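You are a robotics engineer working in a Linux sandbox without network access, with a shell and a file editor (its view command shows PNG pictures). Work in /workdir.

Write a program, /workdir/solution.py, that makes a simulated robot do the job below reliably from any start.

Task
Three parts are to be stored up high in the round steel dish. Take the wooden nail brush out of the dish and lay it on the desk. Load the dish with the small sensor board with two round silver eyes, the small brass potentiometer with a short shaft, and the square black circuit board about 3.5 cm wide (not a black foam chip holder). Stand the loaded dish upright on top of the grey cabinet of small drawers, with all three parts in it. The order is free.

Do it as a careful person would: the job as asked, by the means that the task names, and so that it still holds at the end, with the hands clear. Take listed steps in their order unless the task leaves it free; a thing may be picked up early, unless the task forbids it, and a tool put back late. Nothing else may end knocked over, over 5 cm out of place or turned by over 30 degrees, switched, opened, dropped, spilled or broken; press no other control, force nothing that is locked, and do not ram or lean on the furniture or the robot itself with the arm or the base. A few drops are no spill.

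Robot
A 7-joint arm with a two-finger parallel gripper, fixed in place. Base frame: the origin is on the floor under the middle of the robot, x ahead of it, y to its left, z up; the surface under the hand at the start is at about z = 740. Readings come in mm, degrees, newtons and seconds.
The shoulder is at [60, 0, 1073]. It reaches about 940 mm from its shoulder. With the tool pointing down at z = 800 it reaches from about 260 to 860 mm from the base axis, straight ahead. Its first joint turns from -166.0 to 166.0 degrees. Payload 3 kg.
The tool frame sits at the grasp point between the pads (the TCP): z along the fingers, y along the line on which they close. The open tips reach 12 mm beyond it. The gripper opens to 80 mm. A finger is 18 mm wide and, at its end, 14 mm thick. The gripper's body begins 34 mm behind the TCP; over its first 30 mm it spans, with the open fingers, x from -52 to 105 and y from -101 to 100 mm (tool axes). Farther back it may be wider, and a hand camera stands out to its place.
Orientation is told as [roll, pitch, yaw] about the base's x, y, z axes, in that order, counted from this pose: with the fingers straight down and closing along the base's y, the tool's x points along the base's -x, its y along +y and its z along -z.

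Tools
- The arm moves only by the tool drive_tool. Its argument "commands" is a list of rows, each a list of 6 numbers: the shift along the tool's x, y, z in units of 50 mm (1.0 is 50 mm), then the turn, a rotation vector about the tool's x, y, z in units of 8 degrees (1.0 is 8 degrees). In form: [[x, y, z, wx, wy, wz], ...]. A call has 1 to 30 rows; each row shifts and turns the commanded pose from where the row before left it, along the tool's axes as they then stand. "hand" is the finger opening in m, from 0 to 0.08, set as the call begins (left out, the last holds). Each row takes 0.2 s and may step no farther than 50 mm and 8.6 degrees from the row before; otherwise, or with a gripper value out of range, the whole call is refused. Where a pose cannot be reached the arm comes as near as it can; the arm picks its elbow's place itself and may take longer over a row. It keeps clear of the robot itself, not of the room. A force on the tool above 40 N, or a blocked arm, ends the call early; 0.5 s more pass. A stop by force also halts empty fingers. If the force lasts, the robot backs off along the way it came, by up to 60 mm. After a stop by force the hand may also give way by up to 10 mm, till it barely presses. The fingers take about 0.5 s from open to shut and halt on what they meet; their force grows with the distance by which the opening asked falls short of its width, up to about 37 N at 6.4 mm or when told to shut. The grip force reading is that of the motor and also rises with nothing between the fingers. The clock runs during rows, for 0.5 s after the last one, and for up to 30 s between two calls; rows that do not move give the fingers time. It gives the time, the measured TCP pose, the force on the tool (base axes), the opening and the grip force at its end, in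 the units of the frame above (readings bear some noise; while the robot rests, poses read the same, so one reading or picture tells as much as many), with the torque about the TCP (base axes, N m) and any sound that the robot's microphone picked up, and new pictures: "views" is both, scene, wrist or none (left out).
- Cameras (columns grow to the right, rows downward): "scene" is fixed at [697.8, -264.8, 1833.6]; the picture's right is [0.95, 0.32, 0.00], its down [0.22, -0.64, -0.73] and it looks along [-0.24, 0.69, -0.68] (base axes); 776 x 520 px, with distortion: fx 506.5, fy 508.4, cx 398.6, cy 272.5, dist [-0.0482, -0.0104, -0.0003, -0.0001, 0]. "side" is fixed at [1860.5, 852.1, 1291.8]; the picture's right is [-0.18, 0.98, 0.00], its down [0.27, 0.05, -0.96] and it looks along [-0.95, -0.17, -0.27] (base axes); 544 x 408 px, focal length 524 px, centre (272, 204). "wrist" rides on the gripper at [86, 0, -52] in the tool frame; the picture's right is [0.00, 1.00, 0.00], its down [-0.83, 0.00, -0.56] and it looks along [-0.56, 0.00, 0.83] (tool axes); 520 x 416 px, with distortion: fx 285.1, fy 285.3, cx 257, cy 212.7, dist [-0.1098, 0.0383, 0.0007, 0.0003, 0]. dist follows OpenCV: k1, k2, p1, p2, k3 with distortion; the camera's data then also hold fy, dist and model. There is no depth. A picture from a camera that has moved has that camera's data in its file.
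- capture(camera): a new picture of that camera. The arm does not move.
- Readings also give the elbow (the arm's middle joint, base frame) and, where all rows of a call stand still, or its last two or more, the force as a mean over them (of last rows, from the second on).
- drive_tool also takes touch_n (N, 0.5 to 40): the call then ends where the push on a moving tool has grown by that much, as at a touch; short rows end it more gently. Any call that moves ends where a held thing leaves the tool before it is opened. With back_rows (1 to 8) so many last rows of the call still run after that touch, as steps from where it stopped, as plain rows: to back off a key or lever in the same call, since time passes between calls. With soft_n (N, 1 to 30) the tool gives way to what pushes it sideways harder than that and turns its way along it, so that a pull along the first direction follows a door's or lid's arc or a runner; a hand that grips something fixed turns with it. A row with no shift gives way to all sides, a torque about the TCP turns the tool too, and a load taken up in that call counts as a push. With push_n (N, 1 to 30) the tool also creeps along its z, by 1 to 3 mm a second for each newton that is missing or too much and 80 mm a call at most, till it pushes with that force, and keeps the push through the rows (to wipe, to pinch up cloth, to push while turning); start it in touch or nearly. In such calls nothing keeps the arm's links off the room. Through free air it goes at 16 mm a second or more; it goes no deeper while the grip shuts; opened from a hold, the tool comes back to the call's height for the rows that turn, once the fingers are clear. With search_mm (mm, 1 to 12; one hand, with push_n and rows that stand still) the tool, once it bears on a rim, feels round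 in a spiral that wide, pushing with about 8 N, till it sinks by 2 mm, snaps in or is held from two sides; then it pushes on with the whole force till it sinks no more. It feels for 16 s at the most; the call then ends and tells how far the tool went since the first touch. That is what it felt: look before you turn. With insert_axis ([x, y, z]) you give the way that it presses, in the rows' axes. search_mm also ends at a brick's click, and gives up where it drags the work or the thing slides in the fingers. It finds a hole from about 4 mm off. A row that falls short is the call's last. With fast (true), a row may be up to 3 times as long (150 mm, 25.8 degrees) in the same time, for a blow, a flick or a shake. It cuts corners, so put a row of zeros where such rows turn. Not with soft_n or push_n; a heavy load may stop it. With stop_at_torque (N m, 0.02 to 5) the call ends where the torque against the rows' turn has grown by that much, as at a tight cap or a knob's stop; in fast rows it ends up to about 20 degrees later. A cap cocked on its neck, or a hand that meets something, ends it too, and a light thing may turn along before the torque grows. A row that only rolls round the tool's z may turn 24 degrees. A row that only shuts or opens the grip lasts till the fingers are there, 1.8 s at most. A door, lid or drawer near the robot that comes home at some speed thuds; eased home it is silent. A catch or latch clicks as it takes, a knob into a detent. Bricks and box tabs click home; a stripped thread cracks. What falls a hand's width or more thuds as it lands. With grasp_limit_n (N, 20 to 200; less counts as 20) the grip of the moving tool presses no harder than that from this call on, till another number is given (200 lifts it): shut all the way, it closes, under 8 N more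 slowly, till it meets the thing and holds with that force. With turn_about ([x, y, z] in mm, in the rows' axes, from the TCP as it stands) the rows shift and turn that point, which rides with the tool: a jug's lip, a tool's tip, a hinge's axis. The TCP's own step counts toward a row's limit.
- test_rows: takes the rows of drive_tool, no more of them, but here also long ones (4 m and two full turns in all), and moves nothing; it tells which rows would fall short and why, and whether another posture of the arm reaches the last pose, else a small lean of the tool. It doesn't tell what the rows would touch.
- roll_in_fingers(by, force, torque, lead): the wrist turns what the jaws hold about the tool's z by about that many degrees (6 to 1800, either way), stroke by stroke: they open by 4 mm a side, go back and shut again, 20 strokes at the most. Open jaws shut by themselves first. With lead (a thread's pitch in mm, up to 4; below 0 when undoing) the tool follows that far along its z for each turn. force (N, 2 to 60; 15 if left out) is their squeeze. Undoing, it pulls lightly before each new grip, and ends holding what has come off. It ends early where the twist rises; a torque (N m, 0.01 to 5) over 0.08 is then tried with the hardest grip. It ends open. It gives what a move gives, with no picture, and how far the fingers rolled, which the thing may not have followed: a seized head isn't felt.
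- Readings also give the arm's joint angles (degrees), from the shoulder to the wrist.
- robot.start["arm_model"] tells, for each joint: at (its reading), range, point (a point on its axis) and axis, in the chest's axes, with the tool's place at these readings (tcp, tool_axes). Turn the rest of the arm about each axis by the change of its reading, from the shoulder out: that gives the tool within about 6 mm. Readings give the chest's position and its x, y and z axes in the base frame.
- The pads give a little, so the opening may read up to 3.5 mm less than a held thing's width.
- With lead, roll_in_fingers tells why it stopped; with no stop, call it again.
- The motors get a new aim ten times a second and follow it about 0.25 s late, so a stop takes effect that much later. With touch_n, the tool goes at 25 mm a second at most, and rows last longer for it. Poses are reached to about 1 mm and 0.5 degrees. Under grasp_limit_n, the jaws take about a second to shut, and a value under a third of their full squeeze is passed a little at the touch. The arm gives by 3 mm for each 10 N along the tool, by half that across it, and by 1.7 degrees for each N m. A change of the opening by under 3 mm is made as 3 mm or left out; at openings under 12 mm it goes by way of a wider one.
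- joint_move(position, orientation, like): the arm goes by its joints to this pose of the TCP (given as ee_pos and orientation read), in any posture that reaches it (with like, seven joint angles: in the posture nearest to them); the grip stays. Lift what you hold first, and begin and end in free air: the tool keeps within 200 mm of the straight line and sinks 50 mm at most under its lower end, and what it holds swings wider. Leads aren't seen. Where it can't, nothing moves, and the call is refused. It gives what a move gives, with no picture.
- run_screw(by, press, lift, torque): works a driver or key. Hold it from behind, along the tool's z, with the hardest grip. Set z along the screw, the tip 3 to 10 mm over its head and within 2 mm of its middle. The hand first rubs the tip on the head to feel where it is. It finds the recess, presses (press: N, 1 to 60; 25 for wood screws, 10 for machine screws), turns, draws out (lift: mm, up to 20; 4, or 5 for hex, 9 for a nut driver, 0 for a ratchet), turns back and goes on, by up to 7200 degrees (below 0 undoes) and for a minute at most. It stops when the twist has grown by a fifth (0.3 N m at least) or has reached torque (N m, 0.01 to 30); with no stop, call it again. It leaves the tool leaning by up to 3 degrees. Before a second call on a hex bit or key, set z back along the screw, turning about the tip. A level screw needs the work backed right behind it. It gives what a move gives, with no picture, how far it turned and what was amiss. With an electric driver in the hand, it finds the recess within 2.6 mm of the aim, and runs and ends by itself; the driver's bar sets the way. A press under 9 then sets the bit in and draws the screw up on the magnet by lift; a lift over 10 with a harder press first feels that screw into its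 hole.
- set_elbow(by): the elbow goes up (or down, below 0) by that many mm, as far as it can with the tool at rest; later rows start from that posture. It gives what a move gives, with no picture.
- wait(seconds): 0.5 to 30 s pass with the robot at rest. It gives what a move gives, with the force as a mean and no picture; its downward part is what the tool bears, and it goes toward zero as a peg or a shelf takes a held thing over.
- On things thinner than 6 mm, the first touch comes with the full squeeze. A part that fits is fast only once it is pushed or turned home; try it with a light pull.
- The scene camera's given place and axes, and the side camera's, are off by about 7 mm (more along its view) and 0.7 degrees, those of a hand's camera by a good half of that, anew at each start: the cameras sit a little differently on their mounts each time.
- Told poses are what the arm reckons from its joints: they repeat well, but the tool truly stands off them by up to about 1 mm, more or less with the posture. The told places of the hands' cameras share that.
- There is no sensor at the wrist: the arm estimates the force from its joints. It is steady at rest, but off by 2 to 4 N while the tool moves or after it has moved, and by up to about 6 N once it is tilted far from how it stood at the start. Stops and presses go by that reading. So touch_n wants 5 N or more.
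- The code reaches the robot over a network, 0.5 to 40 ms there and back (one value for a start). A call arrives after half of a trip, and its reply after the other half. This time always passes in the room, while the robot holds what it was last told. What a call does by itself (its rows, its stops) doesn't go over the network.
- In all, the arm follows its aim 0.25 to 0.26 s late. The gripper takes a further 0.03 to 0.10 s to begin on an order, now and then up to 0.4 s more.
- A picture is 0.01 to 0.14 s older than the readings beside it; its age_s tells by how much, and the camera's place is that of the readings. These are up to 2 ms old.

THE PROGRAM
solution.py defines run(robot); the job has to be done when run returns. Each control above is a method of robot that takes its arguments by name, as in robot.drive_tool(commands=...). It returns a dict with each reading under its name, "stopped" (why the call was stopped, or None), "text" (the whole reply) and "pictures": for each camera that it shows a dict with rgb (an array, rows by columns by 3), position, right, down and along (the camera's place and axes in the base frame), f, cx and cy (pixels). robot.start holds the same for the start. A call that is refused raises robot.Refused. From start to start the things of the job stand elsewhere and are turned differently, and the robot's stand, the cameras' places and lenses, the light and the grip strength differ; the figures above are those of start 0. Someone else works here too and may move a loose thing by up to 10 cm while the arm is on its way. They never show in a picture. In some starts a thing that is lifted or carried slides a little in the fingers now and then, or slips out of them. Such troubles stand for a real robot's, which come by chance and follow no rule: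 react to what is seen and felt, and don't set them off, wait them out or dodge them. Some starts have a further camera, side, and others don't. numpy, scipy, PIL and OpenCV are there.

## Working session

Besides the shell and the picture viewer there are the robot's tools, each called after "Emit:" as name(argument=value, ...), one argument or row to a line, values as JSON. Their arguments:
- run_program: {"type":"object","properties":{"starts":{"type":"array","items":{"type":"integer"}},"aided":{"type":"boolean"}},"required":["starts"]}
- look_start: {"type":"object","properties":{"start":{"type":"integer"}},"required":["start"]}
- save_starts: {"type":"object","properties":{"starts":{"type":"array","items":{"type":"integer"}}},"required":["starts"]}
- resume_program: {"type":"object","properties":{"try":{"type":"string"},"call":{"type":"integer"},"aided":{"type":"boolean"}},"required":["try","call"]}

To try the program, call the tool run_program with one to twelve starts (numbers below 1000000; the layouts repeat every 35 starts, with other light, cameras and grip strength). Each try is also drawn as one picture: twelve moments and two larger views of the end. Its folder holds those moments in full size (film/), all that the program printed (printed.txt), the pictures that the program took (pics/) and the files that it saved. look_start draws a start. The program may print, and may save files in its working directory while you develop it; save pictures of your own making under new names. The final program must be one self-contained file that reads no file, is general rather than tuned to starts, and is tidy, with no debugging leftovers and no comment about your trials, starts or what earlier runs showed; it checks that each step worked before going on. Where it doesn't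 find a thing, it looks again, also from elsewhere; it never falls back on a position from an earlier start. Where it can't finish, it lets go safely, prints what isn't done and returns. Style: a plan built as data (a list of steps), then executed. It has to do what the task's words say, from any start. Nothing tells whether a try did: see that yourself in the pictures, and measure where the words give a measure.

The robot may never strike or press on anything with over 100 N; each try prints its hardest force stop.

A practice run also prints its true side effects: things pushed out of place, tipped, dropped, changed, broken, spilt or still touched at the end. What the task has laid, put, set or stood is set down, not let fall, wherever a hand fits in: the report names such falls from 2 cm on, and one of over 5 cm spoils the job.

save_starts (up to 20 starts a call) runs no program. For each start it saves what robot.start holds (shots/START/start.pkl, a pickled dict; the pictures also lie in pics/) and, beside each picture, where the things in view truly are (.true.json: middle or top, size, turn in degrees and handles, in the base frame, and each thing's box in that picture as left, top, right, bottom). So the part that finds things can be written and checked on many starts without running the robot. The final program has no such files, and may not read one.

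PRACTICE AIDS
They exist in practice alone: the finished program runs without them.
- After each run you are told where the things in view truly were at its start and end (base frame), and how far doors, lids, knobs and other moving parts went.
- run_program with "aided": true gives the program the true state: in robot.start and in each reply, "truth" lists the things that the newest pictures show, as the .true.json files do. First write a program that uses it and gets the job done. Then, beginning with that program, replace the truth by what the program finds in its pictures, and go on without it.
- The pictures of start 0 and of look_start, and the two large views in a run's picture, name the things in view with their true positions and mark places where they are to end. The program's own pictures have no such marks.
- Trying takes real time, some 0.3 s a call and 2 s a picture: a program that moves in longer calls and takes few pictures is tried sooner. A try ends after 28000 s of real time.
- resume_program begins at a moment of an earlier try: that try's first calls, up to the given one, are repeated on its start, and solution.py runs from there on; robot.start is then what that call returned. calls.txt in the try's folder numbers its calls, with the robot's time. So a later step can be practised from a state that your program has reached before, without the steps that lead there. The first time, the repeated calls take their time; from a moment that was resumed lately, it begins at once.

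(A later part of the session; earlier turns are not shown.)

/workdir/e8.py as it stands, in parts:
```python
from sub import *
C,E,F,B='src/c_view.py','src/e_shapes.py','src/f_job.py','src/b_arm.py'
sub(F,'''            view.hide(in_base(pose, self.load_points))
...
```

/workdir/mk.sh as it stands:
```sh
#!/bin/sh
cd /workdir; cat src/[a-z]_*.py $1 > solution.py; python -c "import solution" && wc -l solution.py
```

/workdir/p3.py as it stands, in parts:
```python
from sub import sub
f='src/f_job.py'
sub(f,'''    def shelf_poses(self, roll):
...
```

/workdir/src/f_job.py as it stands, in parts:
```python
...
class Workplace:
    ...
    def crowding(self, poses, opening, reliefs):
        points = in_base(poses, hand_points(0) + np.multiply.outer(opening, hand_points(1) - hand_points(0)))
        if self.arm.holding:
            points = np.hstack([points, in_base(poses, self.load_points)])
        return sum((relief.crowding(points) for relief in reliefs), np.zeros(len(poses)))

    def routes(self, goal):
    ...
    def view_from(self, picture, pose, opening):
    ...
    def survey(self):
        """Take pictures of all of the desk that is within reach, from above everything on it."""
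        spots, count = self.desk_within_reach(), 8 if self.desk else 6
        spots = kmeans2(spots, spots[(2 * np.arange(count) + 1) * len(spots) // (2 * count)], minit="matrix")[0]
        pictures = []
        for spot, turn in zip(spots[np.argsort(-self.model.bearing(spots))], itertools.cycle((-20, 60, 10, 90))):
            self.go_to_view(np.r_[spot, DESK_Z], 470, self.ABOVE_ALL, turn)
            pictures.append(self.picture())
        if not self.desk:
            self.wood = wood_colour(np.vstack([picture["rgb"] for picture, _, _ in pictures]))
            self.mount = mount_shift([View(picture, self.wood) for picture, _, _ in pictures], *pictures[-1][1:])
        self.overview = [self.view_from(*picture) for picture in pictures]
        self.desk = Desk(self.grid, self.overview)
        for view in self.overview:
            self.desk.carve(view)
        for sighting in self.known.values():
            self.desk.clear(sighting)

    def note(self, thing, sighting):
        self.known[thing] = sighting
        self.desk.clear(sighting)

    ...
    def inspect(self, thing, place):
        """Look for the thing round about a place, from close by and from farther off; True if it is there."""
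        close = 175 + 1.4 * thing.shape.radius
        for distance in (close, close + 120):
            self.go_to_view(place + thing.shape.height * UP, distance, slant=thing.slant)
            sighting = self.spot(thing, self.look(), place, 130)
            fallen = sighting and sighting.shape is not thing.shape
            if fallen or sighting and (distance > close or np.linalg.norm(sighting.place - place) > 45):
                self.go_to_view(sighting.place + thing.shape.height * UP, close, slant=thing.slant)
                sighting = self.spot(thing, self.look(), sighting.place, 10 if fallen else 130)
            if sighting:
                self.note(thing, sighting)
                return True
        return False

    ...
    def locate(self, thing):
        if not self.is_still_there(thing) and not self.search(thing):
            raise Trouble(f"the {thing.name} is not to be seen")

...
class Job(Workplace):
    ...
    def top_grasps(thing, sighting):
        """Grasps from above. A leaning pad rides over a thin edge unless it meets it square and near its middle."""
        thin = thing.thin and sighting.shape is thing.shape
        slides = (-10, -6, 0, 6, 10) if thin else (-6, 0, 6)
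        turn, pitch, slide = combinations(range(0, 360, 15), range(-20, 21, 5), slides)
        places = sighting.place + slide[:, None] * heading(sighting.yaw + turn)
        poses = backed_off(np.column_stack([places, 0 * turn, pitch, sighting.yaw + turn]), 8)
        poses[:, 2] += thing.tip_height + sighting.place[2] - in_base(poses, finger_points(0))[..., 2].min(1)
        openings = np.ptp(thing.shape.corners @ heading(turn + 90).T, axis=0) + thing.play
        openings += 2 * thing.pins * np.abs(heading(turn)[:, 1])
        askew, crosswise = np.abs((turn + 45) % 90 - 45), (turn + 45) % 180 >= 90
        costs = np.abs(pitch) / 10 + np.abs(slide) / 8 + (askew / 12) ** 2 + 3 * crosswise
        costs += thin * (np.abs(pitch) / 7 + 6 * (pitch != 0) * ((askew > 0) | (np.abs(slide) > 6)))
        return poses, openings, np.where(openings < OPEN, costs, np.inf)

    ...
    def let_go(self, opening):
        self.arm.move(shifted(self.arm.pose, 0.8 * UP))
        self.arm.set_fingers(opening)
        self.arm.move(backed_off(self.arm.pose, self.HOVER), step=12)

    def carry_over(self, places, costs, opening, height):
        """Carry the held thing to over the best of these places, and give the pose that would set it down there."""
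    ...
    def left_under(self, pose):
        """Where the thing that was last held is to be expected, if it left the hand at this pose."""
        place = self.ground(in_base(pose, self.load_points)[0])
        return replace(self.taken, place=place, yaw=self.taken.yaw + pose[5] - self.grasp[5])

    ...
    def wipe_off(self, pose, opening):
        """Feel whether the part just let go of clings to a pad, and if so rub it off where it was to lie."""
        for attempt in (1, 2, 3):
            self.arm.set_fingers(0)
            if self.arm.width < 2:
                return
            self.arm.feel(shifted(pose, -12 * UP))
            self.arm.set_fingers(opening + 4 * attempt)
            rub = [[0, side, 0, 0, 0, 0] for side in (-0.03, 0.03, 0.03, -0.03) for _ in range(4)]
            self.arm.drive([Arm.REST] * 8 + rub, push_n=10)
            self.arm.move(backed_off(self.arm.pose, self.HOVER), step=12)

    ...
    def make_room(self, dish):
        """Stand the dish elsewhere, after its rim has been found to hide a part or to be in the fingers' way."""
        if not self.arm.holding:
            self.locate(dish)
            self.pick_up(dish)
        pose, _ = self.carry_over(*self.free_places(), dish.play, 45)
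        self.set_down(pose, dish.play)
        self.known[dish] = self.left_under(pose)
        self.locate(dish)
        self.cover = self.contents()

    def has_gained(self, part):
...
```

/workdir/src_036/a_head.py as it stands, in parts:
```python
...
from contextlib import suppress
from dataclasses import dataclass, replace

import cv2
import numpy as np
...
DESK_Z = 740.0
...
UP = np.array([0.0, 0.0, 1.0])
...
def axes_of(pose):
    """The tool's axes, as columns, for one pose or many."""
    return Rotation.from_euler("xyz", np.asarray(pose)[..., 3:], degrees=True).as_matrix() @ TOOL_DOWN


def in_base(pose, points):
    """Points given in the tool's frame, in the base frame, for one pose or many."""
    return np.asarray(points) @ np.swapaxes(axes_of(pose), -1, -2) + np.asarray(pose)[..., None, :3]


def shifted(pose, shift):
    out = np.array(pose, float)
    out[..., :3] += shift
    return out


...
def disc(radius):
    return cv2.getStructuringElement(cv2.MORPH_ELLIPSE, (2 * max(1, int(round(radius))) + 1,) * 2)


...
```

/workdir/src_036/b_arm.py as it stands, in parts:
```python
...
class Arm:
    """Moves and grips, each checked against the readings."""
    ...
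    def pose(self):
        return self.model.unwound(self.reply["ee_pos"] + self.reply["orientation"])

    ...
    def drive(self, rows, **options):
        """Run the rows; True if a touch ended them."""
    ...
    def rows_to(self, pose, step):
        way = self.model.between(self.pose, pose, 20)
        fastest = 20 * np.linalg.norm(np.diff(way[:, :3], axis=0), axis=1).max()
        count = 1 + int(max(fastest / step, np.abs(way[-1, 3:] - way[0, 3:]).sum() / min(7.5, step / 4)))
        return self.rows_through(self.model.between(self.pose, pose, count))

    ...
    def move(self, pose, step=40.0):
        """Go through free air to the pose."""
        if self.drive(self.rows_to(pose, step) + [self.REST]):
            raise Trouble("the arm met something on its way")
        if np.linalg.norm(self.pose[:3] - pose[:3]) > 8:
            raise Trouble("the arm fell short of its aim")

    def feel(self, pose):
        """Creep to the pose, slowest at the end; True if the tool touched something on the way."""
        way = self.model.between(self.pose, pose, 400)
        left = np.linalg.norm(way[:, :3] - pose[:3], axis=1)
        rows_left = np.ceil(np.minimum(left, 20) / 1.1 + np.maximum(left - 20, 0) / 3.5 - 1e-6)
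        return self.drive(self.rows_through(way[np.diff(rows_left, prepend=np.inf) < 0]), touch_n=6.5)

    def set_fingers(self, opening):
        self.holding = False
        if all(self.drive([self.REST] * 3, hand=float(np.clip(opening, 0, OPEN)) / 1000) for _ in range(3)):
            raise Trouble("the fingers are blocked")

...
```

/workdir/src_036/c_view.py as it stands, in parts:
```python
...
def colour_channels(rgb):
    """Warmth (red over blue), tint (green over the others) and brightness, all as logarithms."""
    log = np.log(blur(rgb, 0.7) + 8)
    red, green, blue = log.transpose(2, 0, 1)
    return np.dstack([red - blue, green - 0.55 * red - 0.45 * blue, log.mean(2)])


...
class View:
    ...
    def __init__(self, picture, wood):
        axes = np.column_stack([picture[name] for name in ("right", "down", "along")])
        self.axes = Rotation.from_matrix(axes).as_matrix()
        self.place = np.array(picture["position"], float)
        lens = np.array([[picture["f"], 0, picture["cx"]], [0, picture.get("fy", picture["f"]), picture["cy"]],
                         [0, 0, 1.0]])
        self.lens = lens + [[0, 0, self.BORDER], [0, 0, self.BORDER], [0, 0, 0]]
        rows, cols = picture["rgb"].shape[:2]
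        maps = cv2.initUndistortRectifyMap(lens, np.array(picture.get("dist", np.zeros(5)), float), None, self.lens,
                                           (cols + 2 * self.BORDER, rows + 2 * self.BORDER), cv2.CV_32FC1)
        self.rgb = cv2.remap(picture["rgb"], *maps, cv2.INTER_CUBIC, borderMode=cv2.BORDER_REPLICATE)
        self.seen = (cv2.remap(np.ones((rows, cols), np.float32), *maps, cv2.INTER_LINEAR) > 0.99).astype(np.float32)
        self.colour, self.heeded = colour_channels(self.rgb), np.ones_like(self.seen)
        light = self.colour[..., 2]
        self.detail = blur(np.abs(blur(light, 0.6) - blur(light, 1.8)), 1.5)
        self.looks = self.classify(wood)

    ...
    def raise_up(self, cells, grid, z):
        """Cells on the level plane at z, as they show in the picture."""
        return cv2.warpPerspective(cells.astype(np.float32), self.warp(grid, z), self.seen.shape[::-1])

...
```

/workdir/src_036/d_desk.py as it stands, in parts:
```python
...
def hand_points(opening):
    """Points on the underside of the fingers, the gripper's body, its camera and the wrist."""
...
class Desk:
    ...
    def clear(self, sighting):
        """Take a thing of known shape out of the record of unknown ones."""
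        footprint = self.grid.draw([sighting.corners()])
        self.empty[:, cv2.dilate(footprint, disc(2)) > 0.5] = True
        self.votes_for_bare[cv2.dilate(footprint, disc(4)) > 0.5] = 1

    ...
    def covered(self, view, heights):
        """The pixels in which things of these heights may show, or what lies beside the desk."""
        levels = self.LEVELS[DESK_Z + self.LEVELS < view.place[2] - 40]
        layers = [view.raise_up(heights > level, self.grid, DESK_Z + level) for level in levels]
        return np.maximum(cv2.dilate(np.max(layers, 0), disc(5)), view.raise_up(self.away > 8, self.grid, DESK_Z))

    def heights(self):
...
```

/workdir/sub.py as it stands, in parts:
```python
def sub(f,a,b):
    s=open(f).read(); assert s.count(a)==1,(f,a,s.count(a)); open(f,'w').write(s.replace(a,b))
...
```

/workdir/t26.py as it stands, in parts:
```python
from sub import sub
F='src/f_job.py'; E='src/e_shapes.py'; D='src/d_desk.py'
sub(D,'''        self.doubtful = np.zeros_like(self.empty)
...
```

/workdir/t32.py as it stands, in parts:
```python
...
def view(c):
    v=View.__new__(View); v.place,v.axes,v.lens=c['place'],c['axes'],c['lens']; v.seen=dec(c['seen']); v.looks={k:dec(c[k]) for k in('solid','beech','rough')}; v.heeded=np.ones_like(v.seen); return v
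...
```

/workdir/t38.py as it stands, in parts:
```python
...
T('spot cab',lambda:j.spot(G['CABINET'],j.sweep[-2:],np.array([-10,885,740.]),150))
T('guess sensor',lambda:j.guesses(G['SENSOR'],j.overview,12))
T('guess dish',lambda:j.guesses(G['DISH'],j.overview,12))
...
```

View /workdir/v/a.png

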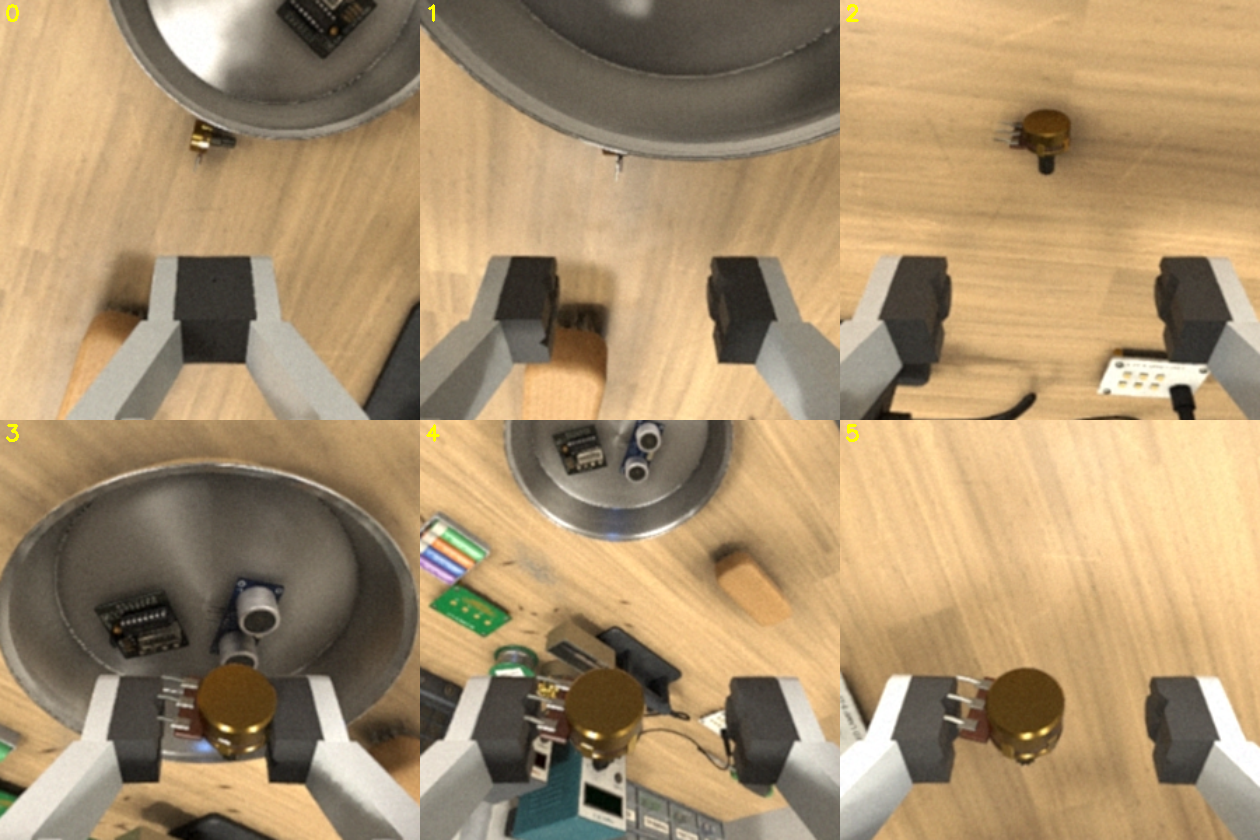

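```bash
cd /workdir && grep " 422.5 s" runs/040_start145/calls.txt; (cat src/a_head.py src/b_arm.py; cat <<'EOF'

def run(robot):
    arm = Arm(robot); p0 = arm.pose; print('start', p0.round(1).tolist(), arm.width)
    def test(n):
        print(n, arm.pose.round(1).tolist(), arm.reply['ft_force'], (arm.reply['stopped'] or '')[:60])
        arm.move(backed_off(p0, 30), step=12); arm.set_fingers(0); print(n, 'width', arm.width)
        if arm.width > 2: arm.feel(shifted(p0, -12 * UP)); arm.set_fingers(34)
        return arm.width < 2
    def backed_off(poses, distance): return shifted(poses, -distance * axes_of(poses)[..., 2])
    arm.set_fingers(34)
    def wiggle(row, n): return [Arm.REST] * 6 + [list(np.array(row) * s) for s in (-1, 1, 1, -1) for _ in range(n)]
    arm.drive(wiggle([0, 0, 0, 0, 0, 0.5], 5), push_n=12)
    if test('twist'): return
    arm.drive(wiggle([0.03, 0, 0, 0, 0, 0], 5), push_n=12)
    if test('along x'): return
    arm.drive(wiggle([0, 0, 0, 0.3, 0, 0], 5), push_n=12)
    if test('roll'): return
    arm.drive(wiggle([0, 0, 0, 0, 0.4, 0], 5), push_n=12)
    if test('pitch'): return
    arm.drive(wiggle([0, 0.03, 0, 0, 0, 0], 5), push_n=25)
    if test('hard y'): return
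EOF
) > solution.py; python -c "import solution"
```

```text
232 422.5 s drive_tool
```

Emit:
resume_program(
  try="040_start145",
  call=232,
)

```text
start 145: the program crashed; ended at 431 s after 3 calls; force stops 0; side effects: pot brass is still touched; picture: runs/041_start145/film.png
truly, at the start (base frame, mm): nail brush middle [250.0, 390.0, 771.0], turned 0.0 degrees; electronics desk top [530.0, 500.0, 740.0], turned 0.0 degrees; distance sensor middle [683.0, 419.0, 747.0], turned 122.0 degrees; parts dish top [250.0, 390.0, 754.0], turned 0.0 degrees; brass potentiometer middle [361.0, 388.0, 748.0], turned 123.0 degrees; stepper driver board middle [598.0, 481.0, 744.0], turned -173.0 degrees; steel parts dish middle [250.0, 390.0, 761.0], turned 0.0 degrees; small parts cabinet top top [40.0, 885.0, 1040.0], turned 0.0 degrees
truly, at the end (base frame, mm): nail brush middle [485.0, 377.0, 757.0], turned 0.0 degrees; electronics desk top [530.0, 500.0, 740.0], turned 0.0 degrees; distance sensor middle [663.0, 371.0, 761.0], turned 120.0 degrees; parts dish top [678.0, 375.0, 754.0], turned -4.0 degrees; brass potentiometer middle [703.0, 344.0, 785.0], turned 134.0 degrees; stepper driver board middle [689.0, 402.0, 758.0], turned 62.0 degrees; steel parts dish middle [678.0, 375.0, 761.0], turned -4.0 degrees; small parts cabinet top top [40.0, 885.0, 1040.0], turned 0.0 degrees; brass potentiometer shaft middle [693.0, 349.0, 786.0], turned to 0.0 degrees (shut 0.0, open 300.0); green rechargeable cell middle [700.0, 546.0, 748.0], turned 0.0 degrees; orange rechargeable cell middle [700.0, 561.0, 748.0], turned 0.0 degrees; red probe middle [815.0, 528.0, 745.0], turned 0.0 degrees; cell tray middle [700.0, 570.0, 744.0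], turned 0.0 degrees; blue rechargeable cell middle [700.0, 576.0, 748.0], turned 0.0 degrees; purple rechargeable cell middle [700.0, 591.0, 748.0], turned 0.0 degrees; black probe middle [815.0, 570.0, 745.0], turned 0.0 degrees
truly, parts that move: top second small parts cabinet drawer slides from 0 (shut) to 125 (open) mm: 0 at the start, 0 to 0 on the way, 0 at the end; top left small parts cabinet drawer slides from 0 (shut) to 125 (open) mm: 0 at the start, 0 to 0 on the way, 0 at the end; top third small parts cabinet drawer slides from 0 (shut) to 125 (open) mm: 0 at the start, 0 to 0 on the way, 0 at the end; second second small parts cabinet drawer slides from 0 (shut) to 125 (open) mm: 0 at the start, 0 to 0 on the way, 0 at the end; second left small parts cabinet drawer slides from 0 (shut) to 125 (open) mm: 0 at the start, 0 to 0 on the way, 0 at the end; second third small parts cabinet drawer slides from 0 (shut) to 125 (open) mm: 0 at the start, 0 to 0 on the way, 0 at the end; top right small parts cabinet drawer slides from 0 (shut) to 125 (open) mm: 0 at the start, 0 to 0 on the way, 0 at the end; third second small parts cabinet drawer slides from 0 (shut) to 125 (open) mm: 0 at the start, 0 to 0 on the way, 0 at the end
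start [697.8, 347.1, 767.3, 0.4, 0.2, 135.2] 24.0
twist [699.3, 349.6, 767.0, -0.1, 0.1, 135.2] [-0.6, 1.0, 12.2] 
Traceback (most recent call last):
  File "solution.py", line 276, in run
    if test('twist'): return
       ~~~~^^^^^^^^^
  File "solution.py", line 269, in test
    arm.move(backed_off(p0, 30), step=12); arm.set_fingers(0); print(n, 'width', arm.width)
    ~~~~~~~~^^^^^^^^^^^^^^^^^^^^^^^^^^^^^
  File "solution.py", line 244, in move
    raise Trouble("the arm fell short of its aim")
<run_path>.Trouble: the arm fell short of its aim
```

```bash
cd /workdir && sed -i 's/arm.move(backed_off(p0, 30), step=12); arm.set_fingers(0)/arm.drive(arm.rows_to(backed_off(p0, 38), 12) + [Arm.REST]); arm.set_fingers(0)/' solution.py
```

```text
(no output)
```

Emit:
resume_program(
  try="040_start145",
  call=232,
)

```text
start 145: the program ran to its end; ended at 490 s after 26 calls; force stops 2, the hardest at 40 N; side effects: pot brass is still touched; parts dish is still touched; picture: runs/042_start145/film.png
truly, at the start (base frame, mm): nail brush middle [250.0, 390.0, 771.0], turned 0.0 degrees; electronics desk top [530.0, 500.0, 740.0], turned 0.0 degrees; distance sensor middle [683.0, 419.0, 747.0], turned 122.0 degrees; parts dish top [250.0, 390.0, 754.0], turned 0.0 degrees; brass potentiometer middle [361.0, 388.0, 748.0], turned 123.0 degrees; stepper driver board middle [598.0, 481.0, 744.0], turned -173.0 degrees; steel parts dish middle [250.0, 390.0, 761.0], turned 0.0 degrees; small parts cabinet top top [40.0, 885.0, 1040.0], turned 0.0 degrees
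truly, at the end (base frame, mm): nail brush middle [485.0, 377.0, 757.0], turned 0.0 degrees; electronics desk top [530.0, 500.0, 740.0], turned 0.0 degrees; distance sensor middle [669.0, 373.0, 761.0], turned 125.0 degrees; parts dish top [685.0, 379.0, 754.0], turned 1.0 degrees; brass potentiometer middle [704.0, 347.0, 764.0], turned 134.0 degrees; stepper driver board middle [692.0, 406.0, 758.0], turned 67.0 degrees; steel parts dish middle [685.0, 379.0, 761.0], turned 1.0 degrees; small parts cabinet top top [40.0, 885.0, 1040.0], turned 0.0 degrees; brass potentiometer shaft middle [693.0, 352.0, 765.0], turned to 0.0 degrees (shut 0.0, open 300.0); driver chip middle [696.0, 400.0, 760.0], turned 67.0 degrees; green rechargeable cell middle [700.0, 546.0, 748.0], turned 0.0 degrees; orange rechargeable cell middle [700.0, 561.0, 748.0], turned 0.0 degrees; red probe middle [815.0, 528.0, 745.0], turned 0.0 degrees; cell tray middle [700.0, 570.0, 744.0], turned 0.0 degrees; blue rechargeable cell middle [700.0, 576.0, 748.0], turned 0.0 degrees; purple rechargeable cell middle [700.0, 591.0, 748.0], turned 0.0 degrees
truly, parts that move: brass potentiometer shaft turns from 0 (shut) to 300 (open) degrees: 0 at the start, 0 to 0 on the way, 0 at the end
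start [697.8, 347.1, 767.3, 0.4, 0.2, 135.2] 24.0
twist [699.3, 349.6, 767.0, -0.1, 0.1, 135.2] [-0.6, 1.0, 12.2] 
twist width 24.2
along x [700.6, 347.0, 767.4, 0.0, -0.1, 135.3] [-0.2, -0.2, -1.0] stopped in row 22: the force on the tool passed its limit at
along x width 24.2
roll [698.3, 347.9, 767.2, 0.1, 0.1, 135.3] [-2.1, 0.5, 6.7] 
roll width 24.2
pitch [699.7, 348.1, 767.3, 0.0, 0.3, 135.0] [3.3, 1.5, 10.1] 
pitch width 24.2
hard y [699.9, 348.5, 767.1, -0.1, 0.0, 135.8] [0.6, 0.8, 1.6] stopped in row 9: the force on the tool passed its limit at 
hard y width 24.2
```

```bash
cd /workdir && cat > p4.py <<'EOF'
from sub import sub
f='src/f_job.py'
sub(f,'''        points = in_base(poses, hand_points(0) + np.multiply.outer(opening, hand_points(1) - hand_points(0)))
        if self.arm.holding:
            points = np.hstack([points, in_base(poses, self.load_points)])
        return sum((relief.crowding(points) for relief in reliefs), np.zeros(len(poses)))
''','''        """A cost for each pose, for how near the hand and its load come to things; in batches, to spare memory."""
        shut, parting = hand_points(0), hand_points(1) - hand_points(0)
        costs, openings = np.zeros(len(poses)), np.broadcast_to(opening, len(poses))
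        for batch in np.array_split(np.arange(len(poses)), 1 + len(poses) // 150):
            points = in_base(poses[batch], shut + np.multiply.outer(openings[batch], parting))
            if self.arm.holding:
                points = np.hstack([points, in_base(poses[batch], self.load_points)])
            costs[batch] = sum(relief.crowding(points) for relief in reliefs)
        return costs
''')
sub(f,'''        self.overview = [self.view_from(*picture) for picture in pictures]
''','''        self.overview.clear()
        self.overview.extend(self.view_from(*picture) for picture in pictures)
''')
sub(f,'''            if sighting:
                return self.note(cabinet, sighting)
''','''            if sighting:
                self.sweep.clear()
                return self.note(cabinet, sighting)
''')
sub(f,'''(askew / 12) ** 2 + 3 * crosswise''','''(askew / 12) ** 2 + (3 + thing.pins) * crosswise''')
sub(f,'''"""Grasps from above. A leaning pad rides over a thin edge unless it meets it square and near its middle."""
''','''"""Grasps from above.

        Pins may stick in a pad. A leaning pad rides over a thin edge unless it meets it square and near its middle.
        """
''')
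sub(f,'''        self.known[dish] = self.left_under(pose)
        self.locate(dish)
''','''        self.known[dish] = self.left_under(pose)
        self.misses.clear()
        self.locate(dish)
''')
sub(f,'''        for attempt in (1, 2, 3):
''','''        for wider in (4, 8):
''')
sub(f,'''opening + 4 * attempt''','''opening + wider''')
sub(f,'''            self.arm.move(backed_off(self.arm.pose, self.HOVER), step=12)

    def shelf_poses''','''            self.arm.drive(self.arm.rows_to(backed_off(self.arm.pose, self.HOVER), step=12))

    def shelf_poses''')
sub('src/c_view.py','''self.colour, self.heeded = colour_channels(self.rgb), np.ones_like(self.seen)''','''self.colour, self.heeded = colour_channels(self.rgb), np.broadcast_to(np.float32(1), self.seen.shape)''')
sub('src/d_desk.py','''        layers = [view.raise_up(heights > level, self.grid, DESK_Z + level) for level in levels]
        return np.maximum(cv2.dilate(np.max(layers, 0), disc(5)), view.raise_up(self.away > 8, self.grid, DESK_Z))
''','''        things = reduce(np.maximum, (view.raise_up(heights > level, self.grid, DESK_Z + level) for level in levels))
        return np.maximum(cv2.dilate(things, disc(5)), view.raise_up(self.away > 8, self.grid, DESK_Z))
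''')
sub('src/a_head.py','''from dataclasses import dataclass, replace
''','''from dataclasses import dataclass, replace
from functools import reduce
''')
EOF
python p4.py; sed -i "s/^T('guess sensor'/j.sweep.clear()\nT('guess sensor'/" t38.py; python t38.py
```

```text
libs 117
job              kept    127 peak    134 rss 266 max 266 t 3.7
sweep            kept     48 peak     69 rss 316 max 325 t 0.6
first_sight      kept      0 peak     77 rss 317 max 395 t 1.8
guess cab        kept      0 peak     46 rss 328 max 395 t 15.3
spot cab         kept      0 peak     10 rss 328 max 395 t 11.2
guess sensor     kept      0 peak     18 rss 284 max 395 t 0.9
guess dish       kept      0 peak     28 rss 297 max 395 t 1.2
reliefs          kept     -0 peak     26 rss 297 max 395 t 0.1
guess fallen     kept      0 peak     26 rss 297 max 395 t 2.7
go_to_view       kept      0 peak     26 rss 300 max 395 t 1.0
grasps           kept      0 peak     26 rss 300 max 395 t 1.0
carry_over       kept      0 peak     26 rss 300 max 395 t 2.6
[200. 390. 778.   0.   0. 138.]
grasps           kept      0 peak     26 rss 300 max 395 t 0.7
carry_over       kept      0 peak     26 rss 300 max 395 t 2.6
[200.  390.  767.5   0.    0.  138. ]
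grasps           kept      0 peak     26 rss 300 max 395 t 0.7
carry_over       kept      0 peak     26 rss 300 max 395 t 2.8
[200. 390. 768.   0.   0. 138.]
```

```bash
cd /workdir && ./mk.sh debug.py && (nohup sh -c 'while true; do echo $(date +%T) $(free -m | awk "/Mem/{print \$3}") $(pgrep -c -f robot_link); sleep 5; done' > mem.log 2>&1 &) 
```

```text
1346 solution.py
```

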